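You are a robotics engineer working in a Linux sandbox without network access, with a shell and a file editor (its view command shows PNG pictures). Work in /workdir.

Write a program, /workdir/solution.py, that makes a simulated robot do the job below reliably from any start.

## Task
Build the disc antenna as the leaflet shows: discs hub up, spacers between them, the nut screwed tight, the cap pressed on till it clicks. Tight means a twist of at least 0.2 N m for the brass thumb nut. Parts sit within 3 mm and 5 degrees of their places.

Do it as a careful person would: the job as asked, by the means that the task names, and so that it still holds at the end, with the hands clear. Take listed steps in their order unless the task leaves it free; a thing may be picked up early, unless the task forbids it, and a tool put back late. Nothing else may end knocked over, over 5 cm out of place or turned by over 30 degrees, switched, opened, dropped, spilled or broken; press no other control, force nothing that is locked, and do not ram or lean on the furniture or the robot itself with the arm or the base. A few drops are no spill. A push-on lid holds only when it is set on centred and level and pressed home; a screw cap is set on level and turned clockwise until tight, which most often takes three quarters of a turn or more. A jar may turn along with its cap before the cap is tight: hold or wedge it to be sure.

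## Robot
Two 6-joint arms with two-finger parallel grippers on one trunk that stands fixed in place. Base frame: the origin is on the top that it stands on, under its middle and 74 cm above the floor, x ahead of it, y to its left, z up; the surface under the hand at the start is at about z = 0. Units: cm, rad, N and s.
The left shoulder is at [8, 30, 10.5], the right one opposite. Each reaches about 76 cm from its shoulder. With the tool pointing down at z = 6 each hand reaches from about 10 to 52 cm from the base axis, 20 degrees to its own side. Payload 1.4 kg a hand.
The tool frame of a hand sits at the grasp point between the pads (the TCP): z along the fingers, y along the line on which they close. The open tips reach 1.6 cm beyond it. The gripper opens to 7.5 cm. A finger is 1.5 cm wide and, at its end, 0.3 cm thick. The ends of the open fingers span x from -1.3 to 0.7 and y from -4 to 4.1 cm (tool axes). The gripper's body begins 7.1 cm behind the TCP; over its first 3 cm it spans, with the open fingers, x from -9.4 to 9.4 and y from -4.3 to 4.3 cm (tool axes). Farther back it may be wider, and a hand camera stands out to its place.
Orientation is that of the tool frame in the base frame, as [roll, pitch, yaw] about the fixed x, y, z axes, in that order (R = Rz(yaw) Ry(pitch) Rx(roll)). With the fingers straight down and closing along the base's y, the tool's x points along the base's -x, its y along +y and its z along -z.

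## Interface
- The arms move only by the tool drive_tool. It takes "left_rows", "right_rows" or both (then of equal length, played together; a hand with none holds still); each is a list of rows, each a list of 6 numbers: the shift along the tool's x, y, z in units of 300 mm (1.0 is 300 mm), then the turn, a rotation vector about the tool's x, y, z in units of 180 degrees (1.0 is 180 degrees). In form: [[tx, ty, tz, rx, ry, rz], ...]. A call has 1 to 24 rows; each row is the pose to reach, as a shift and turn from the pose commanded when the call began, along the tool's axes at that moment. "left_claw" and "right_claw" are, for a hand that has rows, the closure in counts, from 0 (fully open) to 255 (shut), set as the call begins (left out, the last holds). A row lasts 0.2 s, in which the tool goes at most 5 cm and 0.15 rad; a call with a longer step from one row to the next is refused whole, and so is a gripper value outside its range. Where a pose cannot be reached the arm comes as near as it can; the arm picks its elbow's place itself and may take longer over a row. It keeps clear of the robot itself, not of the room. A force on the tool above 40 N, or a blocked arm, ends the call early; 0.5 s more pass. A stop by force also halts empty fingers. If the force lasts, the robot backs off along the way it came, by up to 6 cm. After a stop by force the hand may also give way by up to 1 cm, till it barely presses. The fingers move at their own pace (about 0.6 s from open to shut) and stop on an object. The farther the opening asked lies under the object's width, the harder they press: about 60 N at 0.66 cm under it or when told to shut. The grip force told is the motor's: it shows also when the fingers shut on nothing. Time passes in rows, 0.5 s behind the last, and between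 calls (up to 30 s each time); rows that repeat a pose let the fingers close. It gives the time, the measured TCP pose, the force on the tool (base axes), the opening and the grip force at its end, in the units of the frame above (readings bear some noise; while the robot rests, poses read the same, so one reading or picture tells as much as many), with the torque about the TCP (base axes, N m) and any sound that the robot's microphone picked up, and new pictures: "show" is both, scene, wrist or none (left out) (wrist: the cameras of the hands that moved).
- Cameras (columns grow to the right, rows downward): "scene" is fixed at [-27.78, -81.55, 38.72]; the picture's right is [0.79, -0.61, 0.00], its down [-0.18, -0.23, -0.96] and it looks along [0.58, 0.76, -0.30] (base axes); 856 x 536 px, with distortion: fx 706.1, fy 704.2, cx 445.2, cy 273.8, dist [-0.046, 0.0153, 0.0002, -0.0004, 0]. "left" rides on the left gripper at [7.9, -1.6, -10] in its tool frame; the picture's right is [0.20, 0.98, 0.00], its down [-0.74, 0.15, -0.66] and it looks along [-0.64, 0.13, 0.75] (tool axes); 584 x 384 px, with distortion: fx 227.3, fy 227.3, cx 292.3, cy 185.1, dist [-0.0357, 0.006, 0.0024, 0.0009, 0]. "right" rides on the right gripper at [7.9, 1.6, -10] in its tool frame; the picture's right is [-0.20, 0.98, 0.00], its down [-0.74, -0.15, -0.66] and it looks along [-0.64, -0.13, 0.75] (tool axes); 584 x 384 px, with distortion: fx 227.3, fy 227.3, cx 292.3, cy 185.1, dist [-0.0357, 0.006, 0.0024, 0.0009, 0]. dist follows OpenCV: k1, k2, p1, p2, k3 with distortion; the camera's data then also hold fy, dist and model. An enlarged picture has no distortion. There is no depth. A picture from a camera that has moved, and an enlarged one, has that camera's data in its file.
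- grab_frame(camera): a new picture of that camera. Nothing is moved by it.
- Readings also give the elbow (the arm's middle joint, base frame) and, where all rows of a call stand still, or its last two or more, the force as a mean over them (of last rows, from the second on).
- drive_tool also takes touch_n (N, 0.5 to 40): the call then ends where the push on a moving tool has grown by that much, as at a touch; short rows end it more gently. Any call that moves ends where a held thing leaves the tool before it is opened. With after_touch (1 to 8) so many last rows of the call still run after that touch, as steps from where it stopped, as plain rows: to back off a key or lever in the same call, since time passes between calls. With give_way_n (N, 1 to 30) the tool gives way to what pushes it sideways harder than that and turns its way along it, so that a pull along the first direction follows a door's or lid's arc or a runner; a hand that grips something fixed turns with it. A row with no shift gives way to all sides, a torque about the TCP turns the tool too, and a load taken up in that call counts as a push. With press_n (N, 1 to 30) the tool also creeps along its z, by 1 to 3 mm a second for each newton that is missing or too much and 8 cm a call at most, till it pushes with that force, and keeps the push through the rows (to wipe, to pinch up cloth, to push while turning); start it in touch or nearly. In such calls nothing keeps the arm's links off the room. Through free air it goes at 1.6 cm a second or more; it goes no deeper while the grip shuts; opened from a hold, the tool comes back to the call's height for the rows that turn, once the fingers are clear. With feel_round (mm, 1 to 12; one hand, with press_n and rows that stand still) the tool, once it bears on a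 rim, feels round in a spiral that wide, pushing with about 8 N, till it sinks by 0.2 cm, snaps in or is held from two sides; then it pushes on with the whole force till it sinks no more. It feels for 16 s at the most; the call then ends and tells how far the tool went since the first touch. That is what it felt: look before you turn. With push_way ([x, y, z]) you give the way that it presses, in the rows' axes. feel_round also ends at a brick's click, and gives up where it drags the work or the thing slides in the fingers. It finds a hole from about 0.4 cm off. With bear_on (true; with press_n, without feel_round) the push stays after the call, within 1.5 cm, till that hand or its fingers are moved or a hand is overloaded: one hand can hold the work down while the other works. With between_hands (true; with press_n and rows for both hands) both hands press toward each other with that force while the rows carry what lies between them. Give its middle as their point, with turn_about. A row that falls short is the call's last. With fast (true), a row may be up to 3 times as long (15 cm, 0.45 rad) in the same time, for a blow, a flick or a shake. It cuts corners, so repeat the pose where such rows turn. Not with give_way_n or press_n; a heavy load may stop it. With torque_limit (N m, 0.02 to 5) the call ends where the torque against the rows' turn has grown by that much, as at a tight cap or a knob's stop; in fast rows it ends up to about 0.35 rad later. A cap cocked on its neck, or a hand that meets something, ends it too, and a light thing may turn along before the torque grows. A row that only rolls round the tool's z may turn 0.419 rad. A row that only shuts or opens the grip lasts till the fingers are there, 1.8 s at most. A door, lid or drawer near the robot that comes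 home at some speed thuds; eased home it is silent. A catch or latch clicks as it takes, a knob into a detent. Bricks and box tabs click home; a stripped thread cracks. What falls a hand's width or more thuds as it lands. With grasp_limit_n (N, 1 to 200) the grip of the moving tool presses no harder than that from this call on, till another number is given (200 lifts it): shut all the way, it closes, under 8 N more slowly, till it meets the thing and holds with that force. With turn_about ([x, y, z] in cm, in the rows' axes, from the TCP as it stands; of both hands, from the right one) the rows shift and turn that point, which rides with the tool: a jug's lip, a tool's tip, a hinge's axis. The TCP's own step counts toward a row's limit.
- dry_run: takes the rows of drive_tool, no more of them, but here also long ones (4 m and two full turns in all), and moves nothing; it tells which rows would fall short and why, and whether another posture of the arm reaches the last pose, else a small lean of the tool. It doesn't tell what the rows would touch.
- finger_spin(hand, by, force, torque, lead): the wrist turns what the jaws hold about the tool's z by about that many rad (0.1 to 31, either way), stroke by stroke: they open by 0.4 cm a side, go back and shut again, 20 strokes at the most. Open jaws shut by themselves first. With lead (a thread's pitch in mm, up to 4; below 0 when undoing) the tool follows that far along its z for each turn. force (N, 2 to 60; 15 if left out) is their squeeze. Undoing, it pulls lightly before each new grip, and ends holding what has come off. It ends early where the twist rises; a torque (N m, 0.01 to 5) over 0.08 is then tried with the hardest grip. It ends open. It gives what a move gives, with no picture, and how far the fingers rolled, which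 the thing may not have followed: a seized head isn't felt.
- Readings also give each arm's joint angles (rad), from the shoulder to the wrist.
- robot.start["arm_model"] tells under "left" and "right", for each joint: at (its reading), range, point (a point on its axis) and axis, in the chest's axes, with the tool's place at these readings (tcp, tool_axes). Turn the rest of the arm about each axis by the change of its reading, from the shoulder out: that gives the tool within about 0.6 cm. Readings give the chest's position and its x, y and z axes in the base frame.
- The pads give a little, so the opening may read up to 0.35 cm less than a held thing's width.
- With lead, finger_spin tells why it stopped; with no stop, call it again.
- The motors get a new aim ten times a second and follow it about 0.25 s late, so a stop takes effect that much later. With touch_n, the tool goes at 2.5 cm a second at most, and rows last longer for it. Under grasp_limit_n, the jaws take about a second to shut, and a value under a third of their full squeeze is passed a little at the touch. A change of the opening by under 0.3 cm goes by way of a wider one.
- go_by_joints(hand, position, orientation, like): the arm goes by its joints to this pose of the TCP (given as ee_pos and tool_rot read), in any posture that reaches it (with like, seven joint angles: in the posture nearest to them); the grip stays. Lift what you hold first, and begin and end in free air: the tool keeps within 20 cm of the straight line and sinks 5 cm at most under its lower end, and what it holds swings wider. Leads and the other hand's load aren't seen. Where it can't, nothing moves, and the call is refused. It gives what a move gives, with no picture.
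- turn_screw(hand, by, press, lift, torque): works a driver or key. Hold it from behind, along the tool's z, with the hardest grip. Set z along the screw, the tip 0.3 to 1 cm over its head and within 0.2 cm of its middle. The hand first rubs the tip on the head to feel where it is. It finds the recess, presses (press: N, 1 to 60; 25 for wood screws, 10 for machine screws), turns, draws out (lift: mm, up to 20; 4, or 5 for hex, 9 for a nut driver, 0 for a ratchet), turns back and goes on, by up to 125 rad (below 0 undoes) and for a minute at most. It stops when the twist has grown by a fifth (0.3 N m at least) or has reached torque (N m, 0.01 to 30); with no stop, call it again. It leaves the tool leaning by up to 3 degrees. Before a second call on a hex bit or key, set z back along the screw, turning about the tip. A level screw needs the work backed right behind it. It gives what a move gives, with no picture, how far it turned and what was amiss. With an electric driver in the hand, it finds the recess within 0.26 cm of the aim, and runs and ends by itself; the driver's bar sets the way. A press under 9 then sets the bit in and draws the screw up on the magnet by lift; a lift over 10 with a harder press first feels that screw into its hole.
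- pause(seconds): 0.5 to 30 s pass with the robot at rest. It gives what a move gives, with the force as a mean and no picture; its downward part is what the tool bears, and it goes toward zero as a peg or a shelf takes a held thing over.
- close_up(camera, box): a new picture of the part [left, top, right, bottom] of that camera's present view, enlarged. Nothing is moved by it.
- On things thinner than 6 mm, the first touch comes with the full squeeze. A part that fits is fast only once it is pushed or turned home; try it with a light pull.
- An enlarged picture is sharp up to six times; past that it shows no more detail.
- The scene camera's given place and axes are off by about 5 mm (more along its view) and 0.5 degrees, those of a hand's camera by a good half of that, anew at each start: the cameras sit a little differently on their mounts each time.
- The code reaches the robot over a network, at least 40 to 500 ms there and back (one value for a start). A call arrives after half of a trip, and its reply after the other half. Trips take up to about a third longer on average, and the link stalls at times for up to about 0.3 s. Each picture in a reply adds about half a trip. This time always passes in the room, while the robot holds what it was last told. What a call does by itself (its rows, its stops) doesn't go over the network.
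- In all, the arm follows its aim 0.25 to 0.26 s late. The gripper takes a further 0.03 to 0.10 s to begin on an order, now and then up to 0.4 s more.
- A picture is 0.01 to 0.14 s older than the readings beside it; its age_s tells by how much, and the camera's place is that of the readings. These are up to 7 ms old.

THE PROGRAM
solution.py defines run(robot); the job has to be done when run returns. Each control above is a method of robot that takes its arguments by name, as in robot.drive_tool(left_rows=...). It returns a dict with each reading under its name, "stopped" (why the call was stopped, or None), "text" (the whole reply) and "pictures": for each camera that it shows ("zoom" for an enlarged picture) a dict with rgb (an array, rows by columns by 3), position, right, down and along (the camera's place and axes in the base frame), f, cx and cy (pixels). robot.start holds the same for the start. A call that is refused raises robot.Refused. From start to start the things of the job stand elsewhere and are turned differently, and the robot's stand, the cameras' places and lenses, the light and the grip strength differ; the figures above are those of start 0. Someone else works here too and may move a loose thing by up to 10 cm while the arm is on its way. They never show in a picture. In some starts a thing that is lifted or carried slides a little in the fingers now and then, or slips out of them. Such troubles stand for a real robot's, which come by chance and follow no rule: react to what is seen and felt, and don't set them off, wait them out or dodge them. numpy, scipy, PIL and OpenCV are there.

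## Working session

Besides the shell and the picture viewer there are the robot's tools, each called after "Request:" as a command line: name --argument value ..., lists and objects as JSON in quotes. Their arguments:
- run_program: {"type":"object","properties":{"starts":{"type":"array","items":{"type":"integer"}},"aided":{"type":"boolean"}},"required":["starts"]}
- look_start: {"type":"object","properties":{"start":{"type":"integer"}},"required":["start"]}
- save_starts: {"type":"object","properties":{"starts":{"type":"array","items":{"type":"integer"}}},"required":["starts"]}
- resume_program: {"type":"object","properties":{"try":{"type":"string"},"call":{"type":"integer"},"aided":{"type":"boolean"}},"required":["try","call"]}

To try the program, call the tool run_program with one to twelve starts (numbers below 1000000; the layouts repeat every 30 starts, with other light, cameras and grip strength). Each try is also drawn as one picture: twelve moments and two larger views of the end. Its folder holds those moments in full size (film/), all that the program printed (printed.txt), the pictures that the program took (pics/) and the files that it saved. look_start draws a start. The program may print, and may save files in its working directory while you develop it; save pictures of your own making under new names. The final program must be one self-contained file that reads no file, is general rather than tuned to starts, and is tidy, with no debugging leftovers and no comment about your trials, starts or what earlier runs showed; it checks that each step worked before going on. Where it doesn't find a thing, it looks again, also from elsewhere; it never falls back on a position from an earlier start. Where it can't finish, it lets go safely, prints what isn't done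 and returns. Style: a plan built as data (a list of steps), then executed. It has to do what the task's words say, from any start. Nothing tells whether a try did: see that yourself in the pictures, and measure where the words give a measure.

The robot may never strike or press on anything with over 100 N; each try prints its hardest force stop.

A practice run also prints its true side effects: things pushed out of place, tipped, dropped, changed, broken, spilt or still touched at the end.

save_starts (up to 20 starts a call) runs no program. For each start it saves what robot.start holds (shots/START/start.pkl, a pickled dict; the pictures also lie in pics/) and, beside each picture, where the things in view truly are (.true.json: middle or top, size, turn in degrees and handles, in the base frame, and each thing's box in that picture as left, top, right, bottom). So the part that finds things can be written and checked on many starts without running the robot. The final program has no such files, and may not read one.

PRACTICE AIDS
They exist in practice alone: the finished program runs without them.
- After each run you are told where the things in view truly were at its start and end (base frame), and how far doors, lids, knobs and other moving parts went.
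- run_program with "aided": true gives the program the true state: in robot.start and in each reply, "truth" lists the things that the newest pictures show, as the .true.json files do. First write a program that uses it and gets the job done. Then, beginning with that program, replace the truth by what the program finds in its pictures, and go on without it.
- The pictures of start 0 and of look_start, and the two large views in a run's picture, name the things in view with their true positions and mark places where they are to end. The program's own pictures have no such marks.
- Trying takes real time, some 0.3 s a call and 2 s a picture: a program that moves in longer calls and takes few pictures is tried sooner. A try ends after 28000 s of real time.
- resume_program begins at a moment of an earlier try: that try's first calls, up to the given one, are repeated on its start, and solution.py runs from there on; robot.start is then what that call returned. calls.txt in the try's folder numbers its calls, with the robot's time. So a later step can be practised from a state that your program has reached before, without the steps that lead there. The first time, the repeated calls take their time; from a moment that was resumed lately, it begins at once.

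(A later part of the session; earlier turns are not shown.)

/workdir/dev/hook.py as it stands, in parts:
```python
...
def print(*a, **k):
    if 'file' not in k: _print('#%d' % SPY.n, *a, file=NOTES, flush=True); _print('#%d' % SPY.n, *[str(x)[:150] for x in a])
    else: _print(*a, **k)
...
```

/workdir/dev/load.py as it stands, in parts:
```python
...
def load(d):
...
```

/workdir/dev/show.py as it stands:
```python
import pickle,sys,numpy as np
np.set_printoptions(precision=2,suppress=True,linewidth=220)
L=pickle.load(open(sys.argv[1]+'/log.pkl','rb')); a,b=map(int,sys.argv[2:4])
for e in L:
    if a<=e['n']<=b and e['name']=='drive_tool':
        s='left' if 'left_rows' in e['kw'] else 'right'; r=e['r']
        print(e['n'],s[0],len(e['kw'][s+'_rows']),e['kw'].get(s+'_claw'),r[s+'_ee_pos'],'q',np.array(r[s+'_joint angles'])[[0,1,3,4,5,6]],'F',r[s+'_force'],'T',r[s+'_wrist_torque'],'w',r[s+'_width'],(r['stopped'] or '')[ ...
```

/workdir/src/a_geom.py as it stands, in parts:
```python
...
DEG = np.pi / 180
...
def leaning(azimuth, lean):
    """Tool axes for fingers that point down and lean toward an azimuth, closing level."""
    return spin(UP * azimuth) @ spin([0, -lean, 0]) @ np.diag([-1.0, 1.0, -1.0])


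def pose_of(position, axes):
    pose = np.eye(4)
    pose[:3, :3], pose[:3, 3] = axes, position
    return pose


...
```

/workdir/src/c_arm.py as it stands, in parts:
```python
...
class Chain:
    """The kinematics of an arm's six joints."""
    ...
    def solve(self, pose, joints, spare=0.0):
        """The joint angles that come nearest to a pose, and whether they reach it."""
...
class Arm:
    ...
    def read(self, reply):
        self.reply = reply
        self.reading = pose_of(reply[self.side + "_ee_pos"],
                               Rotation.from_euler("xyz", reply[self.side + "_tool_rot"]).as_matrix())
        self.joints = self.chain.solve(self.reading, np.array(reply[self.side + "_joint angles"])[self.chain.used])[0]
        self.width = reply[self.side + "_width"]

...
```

```bash
cd /workdir && awk '/first small silver/,/second black/' runs/031_start32/notes.txt | cut -c1-190 | head -75; python dev/show.py runs/031_start32 305 350
```

```text
#302 ===== put on the first small silver disc real 331 cpu 21
#304 sighting 0.21 [23.7  17.18  0.4 ]
#305 inspect small silver disc score 0.85 [ 0.12 -0.06 -0.02] [-0.29 -0.12]
#305       learn [0.02 0.29 0.12] chi 0.4
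#305 azimuth 10 0.05 lean 32.00 []
#307 inspect small silver disc score 0.76 [ 0.21  0.24 -0.04] [ 0.13 -0.32]
#307       learn [ 0.04 -0.13  0.32] chi 0.6
#310 inspect small silver disc score 0.75 [-0.08 -0.05  0.02] [ 0.17 -0.11]
#310       learn [-0.02 -0.17  0.11] chi 0.3
#313 down [ 0.1  -0.01  0.1  -0.23 -0.21 -0.04]
#314 gripped 1.36 57.60
#317 held score 0.74 [ 0.66 -0.    1.88] [-0.1   0.03 -0.04] [ 0.41  0.39 -0.26] 1.36
#318 !! stopped in row 21 (left hand): the force on the tool passed its limit at 43 N (the readings are from after the stop); the commanded pose is now the measured one ['stopped in row 21 (
#318 put on the first small silver disc: the left arm did not get there: stopped in row 21 (left hand): the force on the tool passed its limit at 43 N (the readings are from after the stop);
#322 held score 0.29 [ 0.03 -0.37  1.36] [-0.63 -0.37 -0.52] [-0.26 -3.24  0.14] 1.36
#323 held score 0.34 [-0.5  -0.41  2.16] [-1.17 -0.41  0.28] [ 1.03 -4.72 -0.7 ] 1.36
#327 !! stopped in row 2 (left hand): the force on the tool changed by as much as was asked; the commanded pose now lies on the row's line, as far along as the tool got ["stopped in row 2 (l
#332 sighting 0.21 [23.96 16.67  0.4 ]
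#333 inspect small silver disc score 0.85 [ 0.06  0.05 -0.03] [-0.3  -0.05]
#333       learn [0.03 0.3  0.05] chi 0.4
#333 azimuth 50 0.00 lean 32.00 []
#335 inspect small silver disc score 0.77 [0.12 0.23 0.04] [ 0.21 -0.07]
#335       learn [-0.04 -0.21  0.07] chi 0.3
#338 inspect small silver disc score 0.71 [0.06 0.06 0.03] [ 0.22 -0.03]
#338       learn [-0.03 -0.22  0.03] chi 0.3
#341 down [-0.08  0.1  -0.02  0.04  0.21  0.09]
#342 gripped 1.38 57.70
#345 held score 0.72 [ 0.73 -0.    1.82] [ 0.17  0.12 -0.07] [ 0.24  1.06 -0.15] 1.38
#346 !! stopped in row 23 (left hand): the force on the tool passed its limit at 40 N (the readings are from after the stop); the commanded pose is now the measured one ['stopped in row 23 (
#346 put on the first small silver disc: the left arm did not get there: stopped in row 23 (left hand): the force on the tool passed its limit at 40 N (the readings are from after the stop);
#350 held score 0.30 [ 0.25 -0.4   1.14] [-0.49 -0.39 -0.68] [-1.65 -5.    1.03] 1.37
#351 held score 0.39 [0.19 0.06 2.77] [-0.55  0.06  0.95] [  0.32 -17.16  -0.34] 1.37
#361 sighting 0.20 [24.72 16.93  0.4 ]
#362 inspect small silver disc score 0.86 [ 0.03 -0.05 -0.04] [-0.22 -0.24]
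#362       learn [0.04 0.22 0.24] chi 0.5
#362 azimuth -50 0.00 lean 32.00 []
#364 inspect small silver disc score 0.80 [ 0.16 -0.05 -0.03] [-0.41 -0.04]
#364       learn [0.03 0.41 0.04] chi 0.7
#367 inspect small silver disc score 0.71 [-0.02  0.06  0.07] [-0.08  0.04]
#367       learn [-0.07  0.08 -0.04] chi 0.4
#370 down [-0.03 -0.05  0.03  0.08  0.33 -0.13]
#371 gripped 1.38 58.20
#374 held score 0.74 [0.68 0.   1.86] [ 0.01 -0.05 -0.03] [ 0.34  0.72 -0.22] 1.38
#376 held score 0.75 [ 0.67 -0.    1.86] [-0.02 -0.01  0.  ] [ 0.14 -0.57 -0.09] 1.38
#377 rod ('score 18.1', array([ 0.15,  0.08, -0.08]), array([ 0.12, -0.03,  0.  ]))
#377       learn [-0.13  0.11  0.08 -0.02  0.13] chi 1.6
#379 rod ('score 18.1', array([-0.09, -0.05,  0.07]), array([ 0.26, -0.06,  0.  ]))
#379       learn [ 0.08 -0.07 -0.07 -0.03  0.26] chi 3.0
#383 rod ('score 18.0', array([0.  , 0.02, 0.12]), array([0.12, 0.02, 0.  ]))
#383       learn [-0.02 -0.01 -0.12 -0.06  0.11] chi 1.6
#387 held score 0.75 [ 0.67 -0.    1.86] [ 0. -0.  0.] [ 0.07  0.11 -0.05] 1.38
#388 shaft score 0.94 0.08
#392 enter (0, 0) [ 0.03  0.06 -0.66  0.17 -0.02  0.14] [9.59 0.01 5.2 ]
#393 held score 0.73 [ 0.67 -0.    1.86] [ 0.01  0.   -0.01] [-0.    0.05  0.  ] 1.38
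#398 lowered 6.50 6.54 [3.3, -8.2, 2.7]
#401 on rod small silver disc score 0.79 [-0.07 -0.08  0.06] [ 0.16 -0.16  0.  ]
#401       learn [ 0.1  -0.04 -0.06  0.1   0.21] chi 2.0
#402 ===== put on the second black spacer real 455 cpu 27
306 l 9 160 [23.21, 17.08, 8.22] q [ 0.7  -0.57  2.45  0.73  1.72  0.29] F [2.7, -1.1, 2.5] T [0.04, 0.08, -0.07] w 2.77 
308 l 3 None [23.62, 17.73, 4.79] q [ 0.66 -0.55  2.58  0.58  1.7   0.25] F [-1.5, -1.1, 1.9] T [0.07, 0.08, 0.07] w 2.77 
309 l 2 None [23.51, 17.6, 3.65] q [ 0.67 -0.54  2.62  0.52  1.71  0.26] F [0.8, 1.7, 3.2] T [0.03, 0.14, -0.05] w 2.77 
311 l 2 None [23.45, 17.64, 2.91] q [ 0.67 -0.53  2.65  0.49  1.71  0.26] F [0.8, 1.6, 3.0] T [0.04, 0.13, -0.08] w 2.77 
312 l 2 None [23.47, 17.59, 2.46] q [ 0.67 -0.52  2.66  0.46  1.71  0.26] F [0.6, 1.2, 3.7] T [0.03, 0.11, -0.07] w 2.77 
313 l 2 None [23.57, 17.6, 2.15] q [ 0.67 -0.52  2.67  0.44  1.71  0.26] F [-0.4, 0.0, 3.8] T [0.05, 0.08, -0.03] w 2.77 
314 l 4 255 [23.59, 17.61, 2.1] q [ 0.67 -0.51  2.67  0.44  1.71  0.26] F [-3.7, 2.5, 0.4] T [0.02, 0.02, -0.06] w 1.36 
315 l 5 None [23.49, 17.65, 3.71] q [ 0.67 -0.54  2.62  0.53  1.71  0.26] F [1.1, -0.6, -4.1] T [-0.09, -0.06, -0.02] w 1.36 
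316 l 3 None [23.5, 17.53, 7.3] q [ 0.68 -0.58  2.49  0.69  1.72  0.26] F [-0.4, 0.7, -4.9] T [-0.05, -0.06, -0.05] w 1.36 
318 l 24 None [34.24, -3.69, 2.1] q [0.88 1.03 0.71 1.46 1.61 0.07] F [2.7, -1.9, 4.7] T [-0.1, -0.02, -0.03] w 1.36 stopped in row 21 (left hand): the force
319 l 5 None [38.49, -10.0, 6.44] q [0.89 1.12 0.33 1.42 1.58 0.09] F [2.8, -2.8, -2.0] T [0.11, -0.01, 0.0] w 1.36 
320 l 21 None [21.52, 37.76, 15.79] q [-0.46 -0.25  1.9   1.43  1.61  0.13] F [3.7, 1.2, 2.4] T [-0.04, -0.07, 0.05] w 1.36 
321 r 3 248 [22.44, -38.3, 16.38] q [-0.46 -0.26  1.89  1.4   1.59  0.04] F [3.6, -0.6, 2.2] T [0.01, 0.11, -0.07] w 0.22 
324 l 13 None [23.44, 17.02, 8.1] q [ 0.7  -0.55  2.44  0.72  1.72  0.29] F [2.9, -0.7, 1.5] T [0.05, 0.12, -0.03] w 1.35 
325 l 4 None [23.39, 17.37, 3.94] q [ 0.69 -0.53  2.6   0.55  1.72  0.27] F [0.7, -1.9, 2.9] T [0.07, 0.06, 0.04] w 1.36 
326 l 2 None [23.39, 17.55, 3.0] q [ 0.68 -0.53  2.64  0.5   1.71  0.27] F [-0.6, 0.8, 3.7] T [0.06, 0.11, 0.07] w 1.36 
327 l 2 None [23.56, 17.47, 2.89] q [ 0.68 -0.53  2.64  0.48  1.71  0.26] F [-2.7, 1.8, -2.3] T [-0.03, -0.08, 0.01] w 1.35 stopped in row 2 (left hand): the force 
328 l 4 164 [23.56, 17.48, 2.89] q [ 0.68 -0.53  2.65  0.48  1.71  0.26] F [-1.0, 0.2, -0.4] T [-0.04, -0.03, 0.01] w 2.67 
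329 l 4 None [23.89, 17.88, 7.89] q [ 0.65 -0.57  2.47  0.7   1.7   0.24] F [0.3, -1.9, -3.7] T [-0.03, -0.09, 0.05] w 2.67 
330 l 13 248 [21.61, 38.25, 16.35] q [-0.48 -0.25  1.88  1.44  1.61  0.09] F [-1.0, -1.6, -1.5] T [0.11, -0.03, 0.03] w 0.14 
331 l 7 248 [21.44, 30.23, 16.25] q [-0.   -0.34  1.94  1.46  1.6   0.06] F [2.6, -0.3, 2.5] T [0.09, -0.08, 0.06] w 0.14 
334 l 9 160 [23.79, 16.42, 8.15] q [ 0.86 -0.36  2.31  0.93  2.07  1.1 ] F [1.1, -1.8, 3.1] T [-0.01, 0.13, -0.09] w 2.83 
336 l 3 None [23.84, 16.99, 4.73] q [ 0.84 -0.34  2.44  0.78  2.08  1.08] F [-1.0, 0.7, 2.2] T [-0.04, 0.08, 0.02] w 2.83 
337 l 2 None [23.98, 17.07, 3.82] q [ 0.84 -0.33  2.47  0.73  2.08  1.08] F [-0.7, -1.6, 1.8] T [-0.02, 0.06, 0.01] w 2.83 
339 l 2 None [24.05, 16.98, 3.12] q [ 0.84 -0.32  2.49  0.69  2.08  1.08] F [-1.1, 0.1, 1.7] T [0.02, 0.1, -0.01] w 2.83 
340 l 2 None [24.02, 17.06, 2.64] q [ 0.84 -0.31  2.51  0.67  2.08  1.08] F [-1.2, -0.7, 2.2] T [0.0, 0.09, 0.04] w 2.83 
341 l 2 None [23.97, 17.13, 2.18] q [ 0.84 -0.3   2.52  0.65  2.08  1.08] F [-0.6, -2.2, 6.9] T [0.0, 0.18, -0.01] w 2.86 
342 l 4 255 [24.06, 17.07, 2.22] q [ 0.85 -0.3   2.52  0.65  2.09  1.07] F [-2.2, 2.8, 7.6] T [-0.04, 0.19, 0.04] w 1.38 
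343 l 5 None [24.11, 17.14, 3.69] q [ 0.84 -0.33  2.48  0.72  2.09  1.07] F [0.8, 0.7, -3.4] T [-0.05, -0.02, 0.0] w 1.38 
344 l 3 None [24.19, 17.08, 7.26] q [ 0.83 -0.38  2.36  0.87  2.08  1.07] F [-1.2, 0.7, -3.5] T [0.03, -0.1, 0.0] w 1.38 
346 l 24 None [34.29, -3.67, 2.04] q [0.88 1.01 0.75 1.43 1.61 0.06] F [2.1, -2.4, 2.2] T [0.03, 0.04, 0.01] w 1.37 stopped in row 23 (left hand): the force
347 l 5 None [38.26, -9.54, 7.49] q [0.89 1.09 0.35 1.43 1.59 0.08] F [-3.6, 5.2, -0.1] T [0.11, 0.01, -0.09] w 1.37 
348 l 21 None [22.03, 38.27, 15.78] q [-0.46 -0.25  1.9   1.41  1.61  0.11] F [3.0, 1.6, 2.1] T [-0.03, -0.05, -0.02] w 1.37 
349 r 3 248 [22.05, -38.05, 16.41] q [-0.46 -0.27  1.89  1.42  1.59  0.05] F [0.9, -0.4, -0.3] T [-0.02, -0.02, 0.09] w 0.22 
```

```bash
cd /workdir && awk '/screw the nut/,0' runs/031_start46/notes.txt | cut -c1-150 | head -50; python dev/show.py runs/031_start46 584 594 | cut -c1-130;  python dev/show.py runs/031_start46 650 675 | cut -c1-170; python - <<'E'
import pickle,numpy as np
s=pickle.load(open('shots/0/start.pkl','rb'))
m=s['arm_model']['right']; print(np.array(m['range']).round(2).tolist()); print(np.array(m['point']).round(1).tolist()); print(m['at'], m['tcp'])
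E
```

```text
#649 ===== screw the nut tight real 662 cpu 39
#649 stroke right 19 40.00
#649   go via 2 room -0.7
#652 nut 0.86 disc 0.83 gap 0.57 [-0.04  0.07  0.03]
#652       learn [ 0.04 -0.07  0.04  0.04 -0.17] chi 0.3
#656 nut 0.79 disc 0.78 gap 0.67 [ 0.28 -0.09  0.81]
#656       learn [-0.28  0.12 -0.63 -2.18  0.19] chi 33.7
#659 !! stopped in row 4 (right hand): the force on the tool passed its limit at 48 N (the readings are from after the stop); the commanded pose is no
#659 twists [0.03] most 0.00 width 2.33
#662 nut 0.40 disc 0.18 gap -0.12 [-0.5  -0.63 -0.69]
#663 nut 0.81 disc 0.75 gap 0.66 [0.   0.11 0.52]
#663       learn [-0.   -0.08 -0.53 -2.08  0.07] chi 22.3
#666 !! stopped in row 4 (right hand): the force on the tool passed its limit at 48 N (the readings are from after the stop); the commanded pose is no
#666 twists [0.04] most 0.00 width 2.30
#669 nut 0.71 disc 0.73 gap 0.59 [-0.06  0.22  0.39]
#669       learn [ 0.06 -0.23 -0.46  0.58  0.01] chi 17.4
#672 !! stopped in row 4 (right hand): the force on the tool passed its limit at 53 N (the readings are from after the stop); the commanded pose is no
#672 twists [-0.08] most 0.00 width 2.33
#675 nut 0.71 disc 0.73 gap 0.56 [-0.06  0.18  0.08]
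#675       learn [ 0.05 -0.18 -0.1   0.28 -0.52] chi 2.4
#678 !! stopped in row 4 (right hand): the force on the tool passed its limit at 48 N (the readings are from after the stop); the commanded pose is no
#678 twists [0.09] most 0.00 width 2.30
#681 nut 0.81 disc 0.37 gap 0.64 [-0.   -0.56  0.92]
#682 nut 0.72 disc 0.76 gap 0.59 [-0.03 -0.22  0.21]
#682       learn [ 0.03  0.21 -0.18  1.07 -0.28] chi 4.9
#685 !! stopped in row 4 (right hand): the force on the tool passed its limit at 52 N (the readings are from after the stop); the commanded pose is no
#685 twists [-0.] most 0.00 width 2.34
#686 !! None ["right hand out of reach, approached as far as the arm can: row 1 (row 1: the arm can't take that pose from this posture; short by 0.0 c
#688 nut 0.74 disc 0.61 gap 0.56 [-0.24 -0.5  -0.22]
#688       learn [ 0.23  0.49  0.18  1.17 -0.45] chi 13.8
#690 twists [] most 0.00 width 0.00
#693 nut 0.70 disc 0.40 gap 0.45 [-0.15  0.4  -0.18]
#694 nut 0.70 disc 0.37 gap 0.45 [-0.14  0.18 -0.17]
#694 screw the nut tight: the rod is not seen where it was
#700 foot (0.5, None)
#702 foot (0.5, None)
#704 foot (0.5, None)
#706 foot (0.5, None)
#709 foot (0.5, None)
#711 foot (0.6873400807380676, array([42.19,  7.19,  1.2 ]))
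#713 foot (0.6873400807380676, array([42.19,  7.19,  1.2 ]))
#717 on rod brass thumb nut score 0.86 [-0.51  0.39 -0.04] [ 0.14 -0.23  0.  ]
#717       learn [ 0.64  0.09  0.04 -0.26  0.06] chi 0.4
#719 on rod brass thumb nut score 0.78 [-0.02  0.18 -0.07] [0.01 0.08 0.  ]
#719       learn [ 0.14 -0.11  0.07  0.05 -0.06] chi 6.9
#721 on rod brass thumb nut score 0.79 [-0.04  0.06  0.04] [ 0.17 -0.25  0.  ]
#721       learn [ 0.07 -0.01 -0.04 -0.3   0.05] chi 1.8
#723 on rod brass thumb nut score 0.65 [0.   0.1  0.06] [-0.09 -0.94  0.  ]
#723       learn [ 0.08 -0.06 -0.06 -0.62  0.71] chi 4.4
#724 stroke right 19 46.00
585 r 2 None [41.92, 7.41, 24.42] q [ 0.81  0.57  0.74  1.07  1.55 -0.04] F [7.5, 8.1, 6.8] T [-0.04, 0.1, 0.04] w 2.43 
586 r 2 None [41.87, 7.4, 24.13] q [ 0.8   0.57  0.76  1.06  1.55 -0.04] F [-1.4, -0.4, -4.0] T [-0.07, 0.01, -0.04] w 2.43 
587 r 2 None [41.9, 7.5, 23.83] q [ 0.81  0.54  0.81  1.01  1.55 -0.04] F [8.0, 8.8, 6.5] T [-0.06, 0.09, 0.06] w 2.43 
591 r 2 None [41.82, 7.6, 24.13] q [ 0.81  0.55  0.79  1.03  1.55 -0.03] F [2.4, 2.0, 1.8] T [0.0, -0.04, 0.06] w 2.43 
592 r 2 None [41.78, 7.6, 23.64] q [ 0.81  0.53  0.85  0.99  1.55 -0.03] F [5.9, 5.3, 7.5] T [-0.1, 0.09, 0.1] w 2.43 
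593 r 2 None [41.92, 7.58, 23.59] q [ 0.81  0.52  0.86  0.97  1.55 -0.03] F [5.4, 4.7, 8.8] T [-0.15, 0.11, 0.08] w 2.43 
594 r 2 None [41.97, 7.53, 23.55] q [ 0.81  0.51  0.89  0.95  1.55 -0.03] F [4.0, 4.0, 9.6] T [-0.15, 0.15, 0.02] w 2.43 
650 r 24 126 [41.69, 7.37, 24.68] q [ 0.8   0.56  0.75  1.06  1.54 -0.04] F [-7.4, -7.5, -7.8] T [-0.01, -0.01, -0.09] w 3.8 
651 r 2 126 [41.67, 7.4, 24.69] q [ 0.8   0.56  0.75  1.06  1.54 -0.04] F [-7.6, -6.5, -7.1] T [0.01, 0.0, -0.08] w 3.8 
653 r 3 None [41.31, 7.05, 22.39] q [ 0.81  0.51  0.92  0.98  1.56 -0.03] F [-1.9, -2.6, -4.2] T [-0.07, 0.03, 0.07] w 3.8 
654 r 2 None [41.24, 7.2, 20.99] q [ 0.81  0.48  1.02  0.9   1.55 -0.03] F [8.3, 7.9, 4.7] T [-0.04, 0.08, -0.05] w 3.8 
655 r 11 None [42.34, 7.05, 21.18] q [ 0.68  0.81  0.41  1.38  1.02 -0.81] F [-5.1, -3.5, -3.0] T [-0.01, -0.06, -0.07] w 3.8 
657 r 2 None [42.33, 6.86, 21.16] q [ 0.68  0.85  0.34  1.43  1.02 -0.82] F [-4.7, -2.5, -1.5] T [-0.02, -0.02, -0.05] w 3.8 
658 r 4 255 [42.34, 6.82, 20.96] q [ 0.68  0.84  0.36  1.42  1.01 -0.83] F [3.7, 3.1, 3.2] T [-0.1, -0.11, -0.07] w 2.47 
659 r 24 None [41.85, 7.07, 19.92] q [ 0.66  0.64  0.81  1.13  0.93 -0.82] F [-5.1, -7.8, 4.8] T [0.07, 0.08, 0.03] w 2.33 stopped in row 4 (right hand): the force
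660 r 4 126 [41.78, 6.91, 19.62] q [ 0.66  0.65  0.81  1.13  0.92 -0.82] F [9.2, 5.7, 5.3] T [-0.04, 0.05, 0.01] w 3.84 
661 r 2 None [42.65, 7.51, 20.58] q [ 0.68  0.88  0.31  1.42  1.   -0.82] F [-2.6, -1.8, 1.1] T [0.1, 0.08, 0.0] w 3.86 
664 r 2 None [42.5, 6.88, 20.02] q [ 0.68  0.87  0.33  1.44  1.03 -0.82] F [2.1, 2.0, 0.0] T [0.27, -0.26, 0.03] w 3.83 
665 r 4 255 [42.15, 6.64, 19.61] q [ 0.68  0.83  0.41  1.41  1.03 -0.82] F [7.2, 5.4, 1.2] T [0.04, -0.07, -0.04] w 2.3 
666 r 24 None [41.86, 6.74, 19.08] q [ 0.66  0.66  0.8   1.15  0.95 -0.82] F [2.7, -2.2, 11.1] T [-0.08, 0.24, 0.0] w 2.3 stopped in row 4 (right hand): the force
667 r 4 126 [41.83, 6.78, 19.18] q [ 0.66  0.65  0.81  1.14  0.94 -0.82] F [7.6, 3.7, 8.0] T [-0.06, 0.03, 0.01] w 3.8 
668 r 3 None [42.11, 6.73, 20.06] q [ 0.68  0.86  0.35  1.44  1.02 -0.82] F [-4.4, -4.2, -1.7] T [0.16, -0.19, 0.06] w 3.81 
670 r 2 None [42.16, 7.08, 19.76] q [ 0.68  0.87  0.34  1.44  1.02 -0.82] F [-3.2, -2.7, -1.9] T [0.17, -0.39, -0.05] w 3.81 
671 r 4 255 [42.14, 7.15, 19.87] q [ 0.68  0.87  0.34  1.43  1.02 -0.81] F [2.3, 2.0, 2.8] T [-0.08, -0.02, 0.04] w 2.32 
672 r 24 None [41.84, 7.07, 19.27] q [ 0.66  0.67  0.78  1.15  0.93 -0.8 ] F [-5.3, -6.2, 5.2] T [0.01, 0.0, -0.05] w 2.33 stopped in row 4 (right hand): the force
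673 r 4 126 [41.81, 7.06, 19.28] q [ 0.66  0.67  0.78  1.15  0.92 -0.81] F [-4.9, -3.8, -3.1] T [0.02, -0.04, 0.03] w 3.83 
674 r 3 None [42.24, 7.22, 19.6] q [ 0.68  0.9   0.3   1.45  1.01 -0.82] F [-3.1, -2.7, -1.0] T [0.22, -0.11, 0.0] w 3.82 
[[-2.58, 3.02], [-1.54, 2.06], [0.0, 0.0], [0.03, 3.05], [-1.54, 1.54], [0.03, 3.11], [-2.06, 2.06]]
[[6.0, -30.0, -4.1], [8.0, -30.0, 0.0], [8.0, -30.0, 0.0], [19.1, -29.9, 24.0], [44.2, -29.8, 26.6], [48.2, -29.8, 19.3], [44.2, -29.8, 15.7]]
[0.00436, 0.43337, 0.0, 1.272, 1.42838, 1.56347, 0.01326] [39.96, -29.67, 2.56]
```

```bash
cd /workdir && grep -h azimuth runs/031_start46/notes.txt | cut -c1-60 | head -4; cat > /tmp/t.py <<'E'
import sys,pickle,numpy as np
exec(open('src/a_geom.py').read()+open('src/b_shapes.py').read()+open('src/c_arm.py').read())
s=pickle.load(open('shots/0/start.pkl','rb'))
ch=Chain(s['arm_model']['right'],np.array(s['chest position']))
ch.limits=np.array([[-9,9],[-9,9],[0.27,9],[-9,9],[-9,9],[-9,9.]])
for z in (24.2,22.5):
  print('z',z)
  for r in (21,26,32,38,42,45,48,50,52,54):
    row=[]
    for lean in (32,34,36,38,40,42,44,46):
        q,ok=ch.solve(pose_of([6+r,-30,z],leaning(0,lean*DEG)),np.array([0,.3,1.4,.9,1.57,0]))
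        row.append('%.2f/%.2f%s'%(q[2],q[3],' ' if ok else '!'))
    print(r,*row)
E
python /tmp/t.py; python - <<'E'
import json,glob,numpy as np
for s in range(30):
    T=json.load(open(glob.glob(f'/workdir/shots/{s}/pics/*scene.true.json')[0])); T=T if isinstance(T,list) else T.get('things',T)
    f=[t for t in T if t['name']=='antenna foot'][0]['centre']
    print(s,'%.0f/%.0f'%(np.hypot(f[0]-6,f[1]-30),np.hypot(f[0]-6,f[1]+30)),end='  ')
E
```

```text
#49 azimuth 0 0.00 lean 32.00 []
#91 azimuth -20 0.10 lean 40.00 []
#135 azimuth 0 0.00 lean 32.00 []
#177 azimuth 0 0.00 lean 40.00 []
z 24.2
21 1.74/1.30  1.77/1.27  1.80/1.24  1.83/1.21  1.86/1.17  1.89/1.14  1.92/1.11  1.95/1.08 
26 1.65/1.23  1.68/1.19  1.72/1.15  1.75/1.12  1.79/1.08  1.82/1.04  1.86/1.00  1.89/0.96 
32 1.48/1.18  1.52/1.14  1.57/1.09  1.61/1.05  1.65/1.00  1.70/0.96  1.74/0.91  1.78/0.87 
38 1.24/1.19  1.30/1.14  1.35/1.09  1.41/1.03  1.46/0.98  1.51/0.93  1.56/0.87  1.61/0.82 
42 1.01/1.24  1.09/1.18  1.16/1.11  1.22/1.05  1.29/0.99  1.35/0.93  1.40/0.88  1.46/0.82 
45 0.77/1.32  0.87/1.24  0.97/1.16  1.05/1.09  1.12/1.03  1.19/0.96  1.26/0.90  1.33/0.83 
48 0.27/1.60! 0.52/1.38  0.69/1.26  0.81/1.17  0.92/1.09  1.01/1.01  1.09/0.94  1.16/0.87 
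50 1.82/6.68! 2.91/4.65! 0.27/1.48! 0.57/1.27  0.72/1.16  0.84/1.06  0.94/0.98  1.03/0.90 
52 0.97/7.31! 1.34/7.02! 2.11/6.29! 0.27/1.58! 0.33/1.33  0.61/1.16  0.76/1.05  0.87/0.96 
54 0.85/7.34! 0.84/7.33! 1.21/7.05! 1.97/6.37! 2.80/4.76! 0.27/1.42! 0.44/1.19  0.65/1.04 
z 22.5
21 1.83/1.24  1.86/1.21  1.89/1.18  1.92/1.15  1.95/1.12  1.98/1.09  2.00/1.06  2.03/1.02 
26 1.74/1.17  1.77/1.13  1.81/1.09  1.84/1.05  1.87/1.02  1.91/0.98  1.94/0.94  1.98/0.91 
32 1.57/1.11  1.62/1.07  1.66/1.03  1.70/0.98  1.74/0.94  1.78/0.89  1.82/0.85  1.86/0.80 
38 1.34/1.12  1.40/1.06  1.45/1.01  1.50/0.96  1.55/0.91  1.60/0.86  1.65/0.80  1.69/0.75 
42 1.13/1.16  1.20/1.09  1.26/1.04  1.33/0.98  1.38/0.92  1.44/0.86  1.49/0.80  1.55/0.75 
45 0.93/1.22  1.01/1.14  1.09/1.08  1.16/1.01  1.23/0.95  1.30/0.88  1.36/0.82  1.42/0.76 
48 0.61/1.34  0.75/1.23  0.86/1.15  0.96/1.07  1.05/1.00  1.12/0.92  1.20/0.86  1.26/0.79 
50 0.27/1.64! 0.42/1.38  0.64/1.24  0.78/1.14  0.89/1.05  0.98/0.97  1.07/0.89  1.14/0.82 
52 1.73/6.71! 2.64/5.50! 0.27/1.50! 0.48/1.26  0.67/1.13  0.80/1.03  0.91/0.95  1.00/0.86 
54 1.24/7.07! 1.24/7.05! 2.01/6.34! 1.47/3.02! 0.27/1.38! 0.52/1.15  0.70/1.03  0.83/0.93 
0 38/27  1 35/38  2 45/23  3 52/39  4 48/42  5 40/27  6 44/42  7 21/45  8 21/44  9 33/42  10 31/35  11 44/24  12 31/37  13 39/31  14 40/48  15 43/50  16 43/52  17 34/37  18 24/38  19 43/29  20 44/30  21 39/39  22 33/30  23 38/28  24 27/37  25 39/44  26 44/26  27 45/27  28 43/24  29 49/29  
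```

```bash
cd /workdir && for s in 46 48 39; do echo $s; grep -A2 "enter" runs/031_start$s/notes.txt | awk '/enter/{l=$0} /held/{if(l)print l; l=""} /MISSED/{l=""}' | cut -c1-90; done
```

```text
46
#78 enter (0, 0) [-0.05 -0.14 -0.73  0.18  0.22 -0.09] [9.54 0.83 4.6 ]
#122 enter (0, 0) [-0.08 -0.05 -0.79 -0.01 -0.01 -0.04] [11.04  0.09  6.5 ]
#164 enter (0, 0) [-0.05  0.02 -0.75 -0.19  0.37  0.21] [8.74 0.18 4.4 ]
#224 enter (-0.18, 0) [ 0.05  0.05 -0.65  0.32 -0.27 -0.11] [9.63 0.12 5.1 ]
#267 enter (0, 0) [-0.03 -0.02 -0.59 -0.12  0.02  0.14] [8.66 0.14 4.2 ]
#311 enter (0, 0) [-0.11  0.05 -0.85  0.15  0.23 -0.34] [10.55  0.34  6.2 ]
#366 enter (0, 0) [-0.02  0.   -0.76 -0.07  0.18 -0.05] [ 8.58 -0.88  5.2 ]
#426 enter (-0.18, 0) [-0.03  0.04 -0.7   0.13 -0.28  0.13] [11.34  0.82  5.6 ]
#469 enter (0, 0) [-0.06 -0.08 -0.81  0.03  0.55 -0.13] [7.39 1.2  4.3 ]
#513 enter (0, 0) [-0.08 -0.02 -0.84  0.04  0.31 -0.16] [11.1 -0.1  7. ]
#555 enter (0, 0) [-0.13  0.05 -0.86 -0.25  0.39  0.23] [10.74 -0.58  6.2 ]
#642 enter (-0.36, 0) [ 0.01  0.01 -0.74  0.33  0.02  0.2 ] [ 7.92 -0.07  3.  ]
48
#75 enter (0, 0) [-0.07 -0.09 -0.84 -0.19  0.11 -0.19] [ 3.37 -1.    3.5 ]
#119 enter (0, 0) [-0.1  -0.05 -0.78  0.1   0.24 -0.15] [6.28 0.73 4.2 ]
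#164 enter (0, 0) [ 0.04 -0.04 -0.69 -0.35 -0.1  -0.01] [ 2.82 -1.02  3.6 ]
#208 enter (0, 0) [ 0.06  0.01 -0.71 -0.15 -0.18  0.09] [ 7.39 -0.28  4.7 ]
#372 enter (-0.36, 0) [ 0.02 -0.13 -0.59 -0.23 -0.22 -0.09] [2.45 0.76 2.4 ]
#416 enter (0, 0) [-0.02 -0.02 -0.67  0.1   0.19 -0.16] [6.86 0.35 5.3 ]
#475 enter (-0.18, 0) [ 0.07 -0.16 -0.74 -0.13 -0.21 -0.52] [3.19 2.07 3.6 ]
#519 enter (0, 0) [ 0.01 -0.01 -0.65  0.02  0.15 -0.13] [6.22 1.02 4.1 ]
#562 enter (0, 0) [-0.03 -0.   -0.72 -0.05  0.09  0.11] [ 2.66 -0.08  4.2 ]
#606 enter (0, 0) [ 0.03  0.02 -0.82 -0.05  0.28  0.01] [ 7.12 -0.93  4.8 ]
#648 enter (0, 0) [-0.03  0.01 -0.73  0.07 -0.09  0.01] [ 6.79 -0.79  5.3 ]
#687 enter (0, 0) [-0.04  0.02 -0.78 -0.07  0.48 -0.05] [ 5.98 -0.34  3.9 ]
#1088 enter (0, 0) [ 0.05 -0.02 -0.81  0.01  0.   -0.09] [ 5.92 -0.03  5.2 ]
39
#78 enter (0, 0) [ 0.12  0.05 -0.67  0.29 -0.03  0.15] [4.86 1.02 4.  ]
#122 enter (0, 0) [ 0.08 -0.01 -0.7   0.31 -0.    0.1 ] [7.19 0.1  4.  ]
#164 enter (0, 0) [ 0.07 -0.05 -0.78 -0.17  0.16 -0.1 ] [5.79 0.25 3.7 ]
#208 enter (0, 0) [ 0.03 -0.06 -0.64 -0.19 -0.21 -0.31] [7.22 0.23 4.8 ]
#251 enter (0, 0) [ 0.16 -0.05 -0.64  0.06 -0.14 -0.08] [3.88 0.56 3.2 ]
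#295 enter (0, 0) [ 0.01 -0.02 -0.68 -0.02 -0.12 -0.11] [7.67 0.63 5.4 ]
#338 enter (0, 0) [ 0.    0.06 -0.64 -0.14  0.01 -0.25] [ 5.59 -0.25  4.2 ]
#382 enter (0, 0) [ 0.02  0.07 -0.72  0.1  -0.08  0.18] [ 7.84 -0.57  5.1 ]
#425 enter (0, 0) [ 0.03  0.02 -0.65  0.43  0.39  0.09] [4.87 0.57 4.  ]
#469 enter (0, 0) [ 0.09 -0.   -0.73 -0.04 -0.08  0.05] [8.16 0.23 4.8 ]
#511 enter (0, 0) [-0.   -0.01 -0.78 -0.05 -0.08 -0.04] [4.19 0.3  1.8 ]
#550 enter (0, 0) [-0.03 -0.01 -0.78  0.03  0.17 -0.06] [ 9.26 -0.38  4.9 ]
#857 enter (0, 0) [ 0.09  0.01 -0.55  0.   -0.3   0.08] [ 6.62 -0.47  5.5 ]
```

```bash
cd /workdir && for s in 39 32 48; do echo $s; awk '/screw the nut/,/press on/' runs/031_start$s/notes.txt | grep -v learn | awk '/nut 0/{g=$7" "$8" "$9" "$10" "$11" ("$3"/"$5")"} /twists/{print $0, "gap", g} /!!|stroke|tight/{print substr($0,1,150)}' | cut -c1-150 | tail -12; done; awk '/press on/,0' runs/031_start48/notes.txt | cut -c1-170 | tail -42
```

```text
39
#759 twists [0.13 0.15 0.16 0.2 ] most 0.03 width 2.31 gap 0.04 [ 0.02 -0.1 0.07] (0.73/0.83)
#768 twists [0.11 0.14 0.16 0.18] most 0.03 width 2.33 gap -0.02 [-0.01 0.05 -0. ] (0.73/0.84)
#777 twists [0.13 0.15 0.23 0.28] most 0.06 width 2.30 gap -0.03 [ 0.01 0. -0.01] (0.76/0.83)
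#786 twists [0.25 0.35 0.4  0.4 ] most 0.21 width 2.33 gap -0.03 [-0.01 0.02 -0.02]  (0.75/0.82)
#795 twists [0.34 0.41 0.49 0.51] most 0.31 width 2.32 gap -0.02 [ 0.02 -0.06 -0.02] (0.74/0.85)
#801 !! stopped in row 6 (right hand): the torque grew by the amount asked; the commanded pose is now the measured one ['stopped in row 6 (right hand)
#801 twists [-0.14] most 0.31 width 2.35 gap -0.03 [-0.03 0.06 -0.06]  (0.78/0.84)
#807 !! stopped in row 6 (right hand): the torque grew by the amount asked; the commanded pose is now the measured one ['stopped in row 6 (right hand)
#807 twists [0.24] most 0.31 width 2.30 gap -0.02 [-0.18 -0.36 -0.08]  (0.74/0.83)
#813 !! stopped in row 6 (right hand): the torque grew by the amount asked; the commanded pose is now the measured one ['stopped in row 6 (right hand)
#813 twists [0.05] most 0.31 width 2.31 gap -0.00 [-0.14 -0.1 -0.03]  (0.75/0.83)
#819 twists [0.86] most 0.73 width 2.33 gap -0.03 [ 0.01 -0.07 -0.07] (0.79/0.85)
32
#767 twists [0.15 0.17 0.17 0.18] most 0.00 width 2.30 gap 0.39 [-0.05 -0.31 0.19]  (0.70/0.83)
#776 twists [0.14 0.14 0.15 0.15] most 0.00 width 2.33 gap 0.18 [ 0.05 0.36 -0.15] (0.75/0.84)
#785 twists [0.16 0.11 0.13 0.17] most 0.00 width 2.31 gap 0.17 [ 0.01 -0.03 0.01] (0.73/0.85)
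#794 twists [0.16 0.13 0.16 0.15] most 0.00 width 2.31 gap 0.14 [-0.02 -0. 0.02]  (0.73/0.85)
#803 twists [0.16 0.15 0.15 0.15] most 0.00 width 2.31 gap 0.12 [-0.01 -0.02 -0. ] (0.73/0.86)
#812 twists [0.14 0.14 0.21 0.15] most 0.00 width 2.33 gap 0.10 [ 0.02 -0.02 0.01] (0.73/0.86)
#821 twists [0.12 0.16 0.15 0.14] most 0.00 width 2.31 gap 0.12 [ 0.02 -0.09 0.06] (0.68/0.84)
#830 twists [0.16 0.19 0.15 0.16] most 0.05 width 2.33 gap 0.05 [-0.03 0.08 -0.03]  (0.75/0.86)
#839 twists [0.13 0.16 0.14 0.18] most 0.05 width 2.31 gap 0.09 [-0.08 -0.13 0.09]  (0.69/0.85)
#848 twists [0.15 0.17 0.19 0.22] most 0.07 width 2.31 gap -0.01 [ 0.04 0.18 -0.09] (0.73/0.85)
#857 twists [0.29 0.29 0.29 0.35] most 0.20 width 2.31 gap 0.05 [-0.03 -0.1 0.03]  (0.69/0.83)
#866 twists [0.38 0.41 0.44 0.52] most 0.37 width 2.31 gap -0.00 [ 0.06 0.09 -0.08] (0.73/0.85)
48
#950 twists [0.12 0.09 0.17 0.15] most 0.00 width 2.51 gap 0.08 [0.03 0.03 0.01]  (0.83/0.89)
#959 twists [0.14 0.15 0.06 0.14] most 0.04 width 2.44 gap 0.07 [-0.05 0.01 0.02]  (0.82/0.88)
#968 twists [0.16 0.16 0.09 0.13] most 0.05 width 2.32 gap 0.05 [-0.05 0.01 0.02]  (0.84/0.88)
#977 twists [0.13 0.09 0.12 0.14] most 0.05 width 2.47 gap 0.05 [ 0.06 -0.03 0.03] (0.75/0.88)
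#986 twists [0.16 0.1  0.12 0.16] most 0.05 width 2.49 gap 0.04 [-0.02 -0.04 0.07]  (0.73/0.88)
#995 twists [0.12 0.09 0.04 0.13] most 0.05 width 2.31 gap -0.00 [ 0.04 0.04 -0.02] (0.77/0.88)
#1004 twists [0.12 0.11 0.12 0.14] most 0.05 width 2.47 gap -0.02 [ 0.02 -0.01 0.02] (0.79/0.88)
#1013 twists [0.15 0.13 0.12 0.17] most 0.05 width 2.47 gap -0.03 [-0.02 -0.01 -0. ] (0.82/0.87)
#1022 twists [0.15 0.18 0.19 0.18] most 0.08 width 2.32 gap -0.03 [-0. 0.02 -0.02]  (0.82/0.87)
#1031 twists [0.22 0.27 0.28 0.31] most 0.16 width 2.40 gap -0.03 [ 0.1 -0.01 -0.03] (0.82/0.87)
#1040 twists [0.3  0.33 0.36 0.4 ] most 0.26 width 2.45 gap -0.02 [-0.02 -0.01 -0.04]  (0.82/0.88)
#1048 twists [0.26 0.4  0.45] most 0.33 width 2.45 gap -0.01 [ 0.03 -0.04 -0.06] (0.77/0.88)
#1052 ===== press on the cap till it clicks real 1428 cpu 54
#1054 sighting 1.60 [ 19.93 -44.88   0.  ]
#1055 inspect red cap score 0.42 [ 0.52 -1.17 -2.07] [-0.09 -6.95]
#1055 sighting 1.90 [ 21.69 -44.88   0.  ]
#1056 inspect red cap score 0.40 [ 0.09 -0.03 -0.17] [-1.14  2.58]
#1060 sighting 0.17 [ 34.86 -31.28   0.4 ]
#1061 inspect red cap score 0.83 [-0.43 -0.05  0.44] [ 0.38 -2.23]
#1061       learn [-0.44 -0.38  2.23] chi 5.7
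#1061 azimuth 0 0.00 lean 32.00 []
#1063 inspect red cap score 0.86 [ 0.06 -0.01  0.17] [-0.77 -2.3 ]
#1063       learn [-0.17  0.77  2.3 ] chi 1.9
#1066 inspect red cap score 0.81 [0.06 0.03 0.05] [-0.34 -1.79]
#1066       learn [-0.05  0.34  1.79] chi 0.3
#1069 down [ 0.07  0.11 -0.01 -0.12 -0.11  0.23]
#1070 gripped 1.26 51.10
#1073 held score 0.86 [ 0.69 -0.03  2.07] [-0.06  0.08  0.1 ] [ 0.35 -1.08 -0.22] 1.26
#1075 held score 0.86 [ 0.7  -0.03  2.05] [ 0.01 -0.   -0.02] [ 0.1  -0.11 -0.06] 1.25
#1076 on rod brass thumb nut score 0.88 [ 0.01  0.11 -0.1 ] [0.05 0.12 0.  ]
#1076       learn [ 0.1  -0.03  0.1   0.11 -0.07] chi 2.4
#1079 on rod brass thumb nut score 0.85 [0.03 0.01 0.  ] [0.23 0.03 0.  ]
#1079       learn [ 0.   -0.03 -0.   -0.02 -0.23] chi 0.3
#1083 held score 0.89 [ 0.7  -0.03  2.05] [-0.   -0.    0.01] [ 0.06 -0.   -0.04] 1.25
#1084 on rod brass thumb nut score 0.85 [ 0.    0.04 -0.  ] [ 0.2 -0.   0. ]
#1084       learn [ 0.03 -0.01  0.   -0.04 -0.19] chi 0.4
#1088 enter (0, 0) [ 0.05 -0.02 -0.81  0.01  0.   -0.09] [ 5.92 -0.03  5.2 ]
#1089 held score 0.88 [ 0.7  -0.03  2.05] [-0.  0.  0.] [-0.03 -0.02  0.02] 1.25
#1090 press 1.00 0.92 [1.4, 5.5, 6.0] 1.25
#1091 press 1.30 1.01 [-0.1, 3.2, 8.9] 1.25
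#1092 press 1.60 1.07 [1.0, 0.8, 11.3] 1.25
#1093 !! None ['heard: snap']
#1093 press 1.90 1.19 [-0.7, -1.0, 14.2] 1.25
#1097 on rod red cap score 0.84 [ 0.04 -0.01 -0.01] [-0.28 -1.91  0.  ]
#1097       learn [-0.01 -0.01  0.01 -1.82  0.66] chi 0.3
#1098 The antenna is built.
```

```bash
cd /workdir && for s in 48 32 39 33; do echo $s; awk '/screw the nut/,/press on/' runs/031_start$s/notes.txt | grep -v learn | awk '/nut 0/{g=$7} /twists/{printf "%s/%s ", g, $NF} /!!|stroke|tight/{print substr($0,1,100)}'; echo; done; python dev/show.py runs/031_start48 760 780 | cut -c1-160
```

```text
48
#694 ===== screw the nut tight real 717 cpu 41
#694 stroke right 13 34.00
0.57/2.42 0.55/2.34 0.54/2.45 0.52/2.47 0.51/2.34 0.50/2.46 0.48/2.47 0.46/2.36 0.44/2.44 0.42/2.49 0.40/2.35 0.38/2.44 0.37/2.52 0.36/2.34 0.34/2.42 0.33/2.50 0.31/2.34 0.28/2.47 0.24/2.49 0.22/2.35 0.20/2.41 0.19/2.50 0.16/2.34 0.15/2.41 0.13/2.50 0.12/2.36 0.11/2.39 0.08/2.51 0.07/2.44 0.05/2.32 0.05/2.47 0.04/2.49 -0.00/2.31 -0.02/2.47 -0.03/2.47 -0.03/2.32 -0.03/2.40 -0.02/2.45 -0.01/2.45 
32
#629 ===== screw the nut tight real 693 cpu 42
#629 stroke right 19 34.00
0.61/2.48 0.55/2.48 0.55/2.45 0.52/2.48 0.51/2.46 0.48/2.46 0.42/2.49 0.40/2.48 0.37/2.47 0.36/2.48 0.34/2.49 0.32/2.44 0.24/2.34 0.25/2.33 0.39/2.30 0.18/2.33 0.17/2.31 0.14/2.31 0.12/2.31 0.10/2.33 0.12/2.31 0.05/2.33 0.09/2.31 -0.01/2.31 0.05/2.31 -0.00/2.31 
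39
#557 ===== screw the nut tight real 620 cpu 37
#557 stroke right 19 34.00
0.60/2.49 0.56/2.47 0.55/2.48 0.49/2.46 0.47/2.47 0.44/2.47 0.41/2.51 0.39/2.51 0.36/2.48 0.33/2.49 0.33/2.50 0.30/2.49 0.26/2.44 0.21/2.40 0.18/2.32 0.18/2.31 0.17/2.30 0.13/2.32 0.08/2.32 0.08/2.29 0.03/2.34 0.04/2.31 -0.02/2.33 -0.03/2.30 -0.03/2.33 -0.02/2.32 #801 !! stopped in row 6 (right hand): the torque grew by the amount asked; the commanded pose is no
-0.03/2.35 #807 !! stopped in row 6 (right hand): the torque grew by the amount asked; the commanded pose is no
-0.02/2.30 #813 !! stopped in row 6 (right hand): the torque grew by the amount asked; the commanded pose is no
-0.00/2.31 -0.03/2.33 
33
#640 ===== screw the nut tight real 883 cpu 40
#640 stroke right 19 34.00
0.57/2.34 0.57/2.29 0.55/2.30 0.49/2.34 0.51/2.34 0.48/2.30 0.43/2.34 0.44/2.33 0.41/2.31 0.38/2.32 0.32/2.34 0.33/2.30 0.26/2.34 0.21/2.30 0.22/2.31 0.17/2.30 0.15/2.32 0.15/2.31 0.13/2.34 0.09/2.31 0.06/2.32 0.05/2.34 0.03/2.31 0.02/2.30 0.01/2.35 0.01/2.34 
760 r 4 None [13.9, 6.69, 20.74] q [ 1.35  0.03  1.53  0.96  1.53 -0.07] F [1.3, 5.8, 3.6] T [-0.02, -0.14, 0.07] w 2.47 
761 r 4 None [13.72, 6.71, 20.73] q [1.4  0.05 1.51 0.99 1.71 0.2 ] F [0.1, -2.6, 0.1] T [-0.2, -0.13, 0.17] w 2.47 
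762 r 4 126 [13.7, 6.66, 20.78] q [1.4  0.05 1.51 0.99 1.71 0.21] F [-1.3, -4.1, -4.4] T [0.05, 0.01, 0.12] w 3.76 
763 r 14 None [14.36, 6.8, 20.86] q [ 1.22  0.18  1.34  1.22  1.08 -0.88] F [-3.7, -6.0, -5.2] T [0.03, -0.1, -0.03] w 3.76 
765 r 2 None [14.25, 6.9, 20.75] q [ 1.23  0.18  1.33  1.23  1.08 -0.88] F [-0.3, 0.3, 0.9] T [0.06, 0.06, -0.04] w 3.76 
766 r 4 255 [14.24, 6.88, 20.74] q [ 1.23  0.19  1.33  1.23  1.08 -0.89] F [-0.2, -0.4, 1.0] T [0.11, 0.1, 0.06] w 2.36 
767 r 4 None [14.18, 6.8, 20.74] q [ 1.25  0.1   1.45  1.08  1.2  -0.6 ] F [1.8, 2.4, 8.1] T [-0.11, -0.24, 0.13] w 2.36 
768 r 4 None [14.04, 6.73, 20.75] q [ 1.3   0.05  1.51  0.99  1.36 -0.33] F [1.8, 3.2, 6.4] T [-0.07, -0.18, 0.1] w 2.36 
769 r 4 None [13.93, 6.69, 20.8] q [ 1.35  0.04  1.53  0.97  1.53 -0.07] F [1.4, 4.3, 5.6] T [-0.2, -0.08, 0.12] w 2.36 
770 r 4 None [13.74, 6.69, 20.76] q [1.4  0.05 1.51 1.   1.71 0.19] F [-0.4, -6.4, 0.9] T [0.02, -0.11, 0.14] w 2.36 
771 r 4 126 [13.73, 6.69, 20.78] q [1.4  0.05 1.51 0.99 1.7  0.19] F [0.2, 0.5, 0.3] T [0.01, -0.02, -0.02] w 3.86 
772 r 14 None [14.47, 6.88, 20.73] q [ 1.22  0.18  1.34  1.23  1.09 -0.88] F [-2.4, -4.9, -3.5] T [0.07, -0.09, -0.07] w 3.86 
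774 r 2 None [14.27, 6.95, 20.73] q [ 1.23  0.18  1.33  1.23  1.09 -0.88] F [-2.5, -6.2, -5.4] T [0.0, -0.08, -0.02] w 3.86 
775 r 4 255 [14.19, 6.93, 20.73] q [ 1.23  0.19  1.33  1.23  1.08 -0.89] F [-3.0, -7.2, 0.1] T [0.24, -0.13, -0.04] w 2.45 
776 r 4 None [14.08, 6.8, 20.74] q [ 1.26  0.1   1.45  1.08  1.21 -0.59] F [3.5, 3.6, 6.9] T [0.01, -0.07, 0.13] w 2.45 
777 r 4 None [13.96, 6.74, 20.75] q [ 1.3   0.06  1.51  1.    1.37 -0.32] F [2.0, 2.0, 3.6] T [0.07, -0.09, 0.12] w 2.45 
778 r 4 None [13.9, 6.69, 20.78] q [ 1.35  0.04  1.52  0.97  1.53 -0.07] F [-0.1, -1.1, 2.1] T [0.05, -0.1, 0.14] w 2.45 
779 r 4 None [13.74, 6.68, 20.75] q [1.4  0.05 1.51 0.99 1.71 0.19] F [0.4, 2.6, 6.9] T [-0.09, -0.09, 0.11] w 2.44 
780 r 4 126 [13.73, 6.68, 20.78] q [1.4  0.05 1.51 0.99 1.71 0.2 ] F [-0.2, 0.0, 0.6] T [-0.01, 0.01, 0.0] w 3.85 
```

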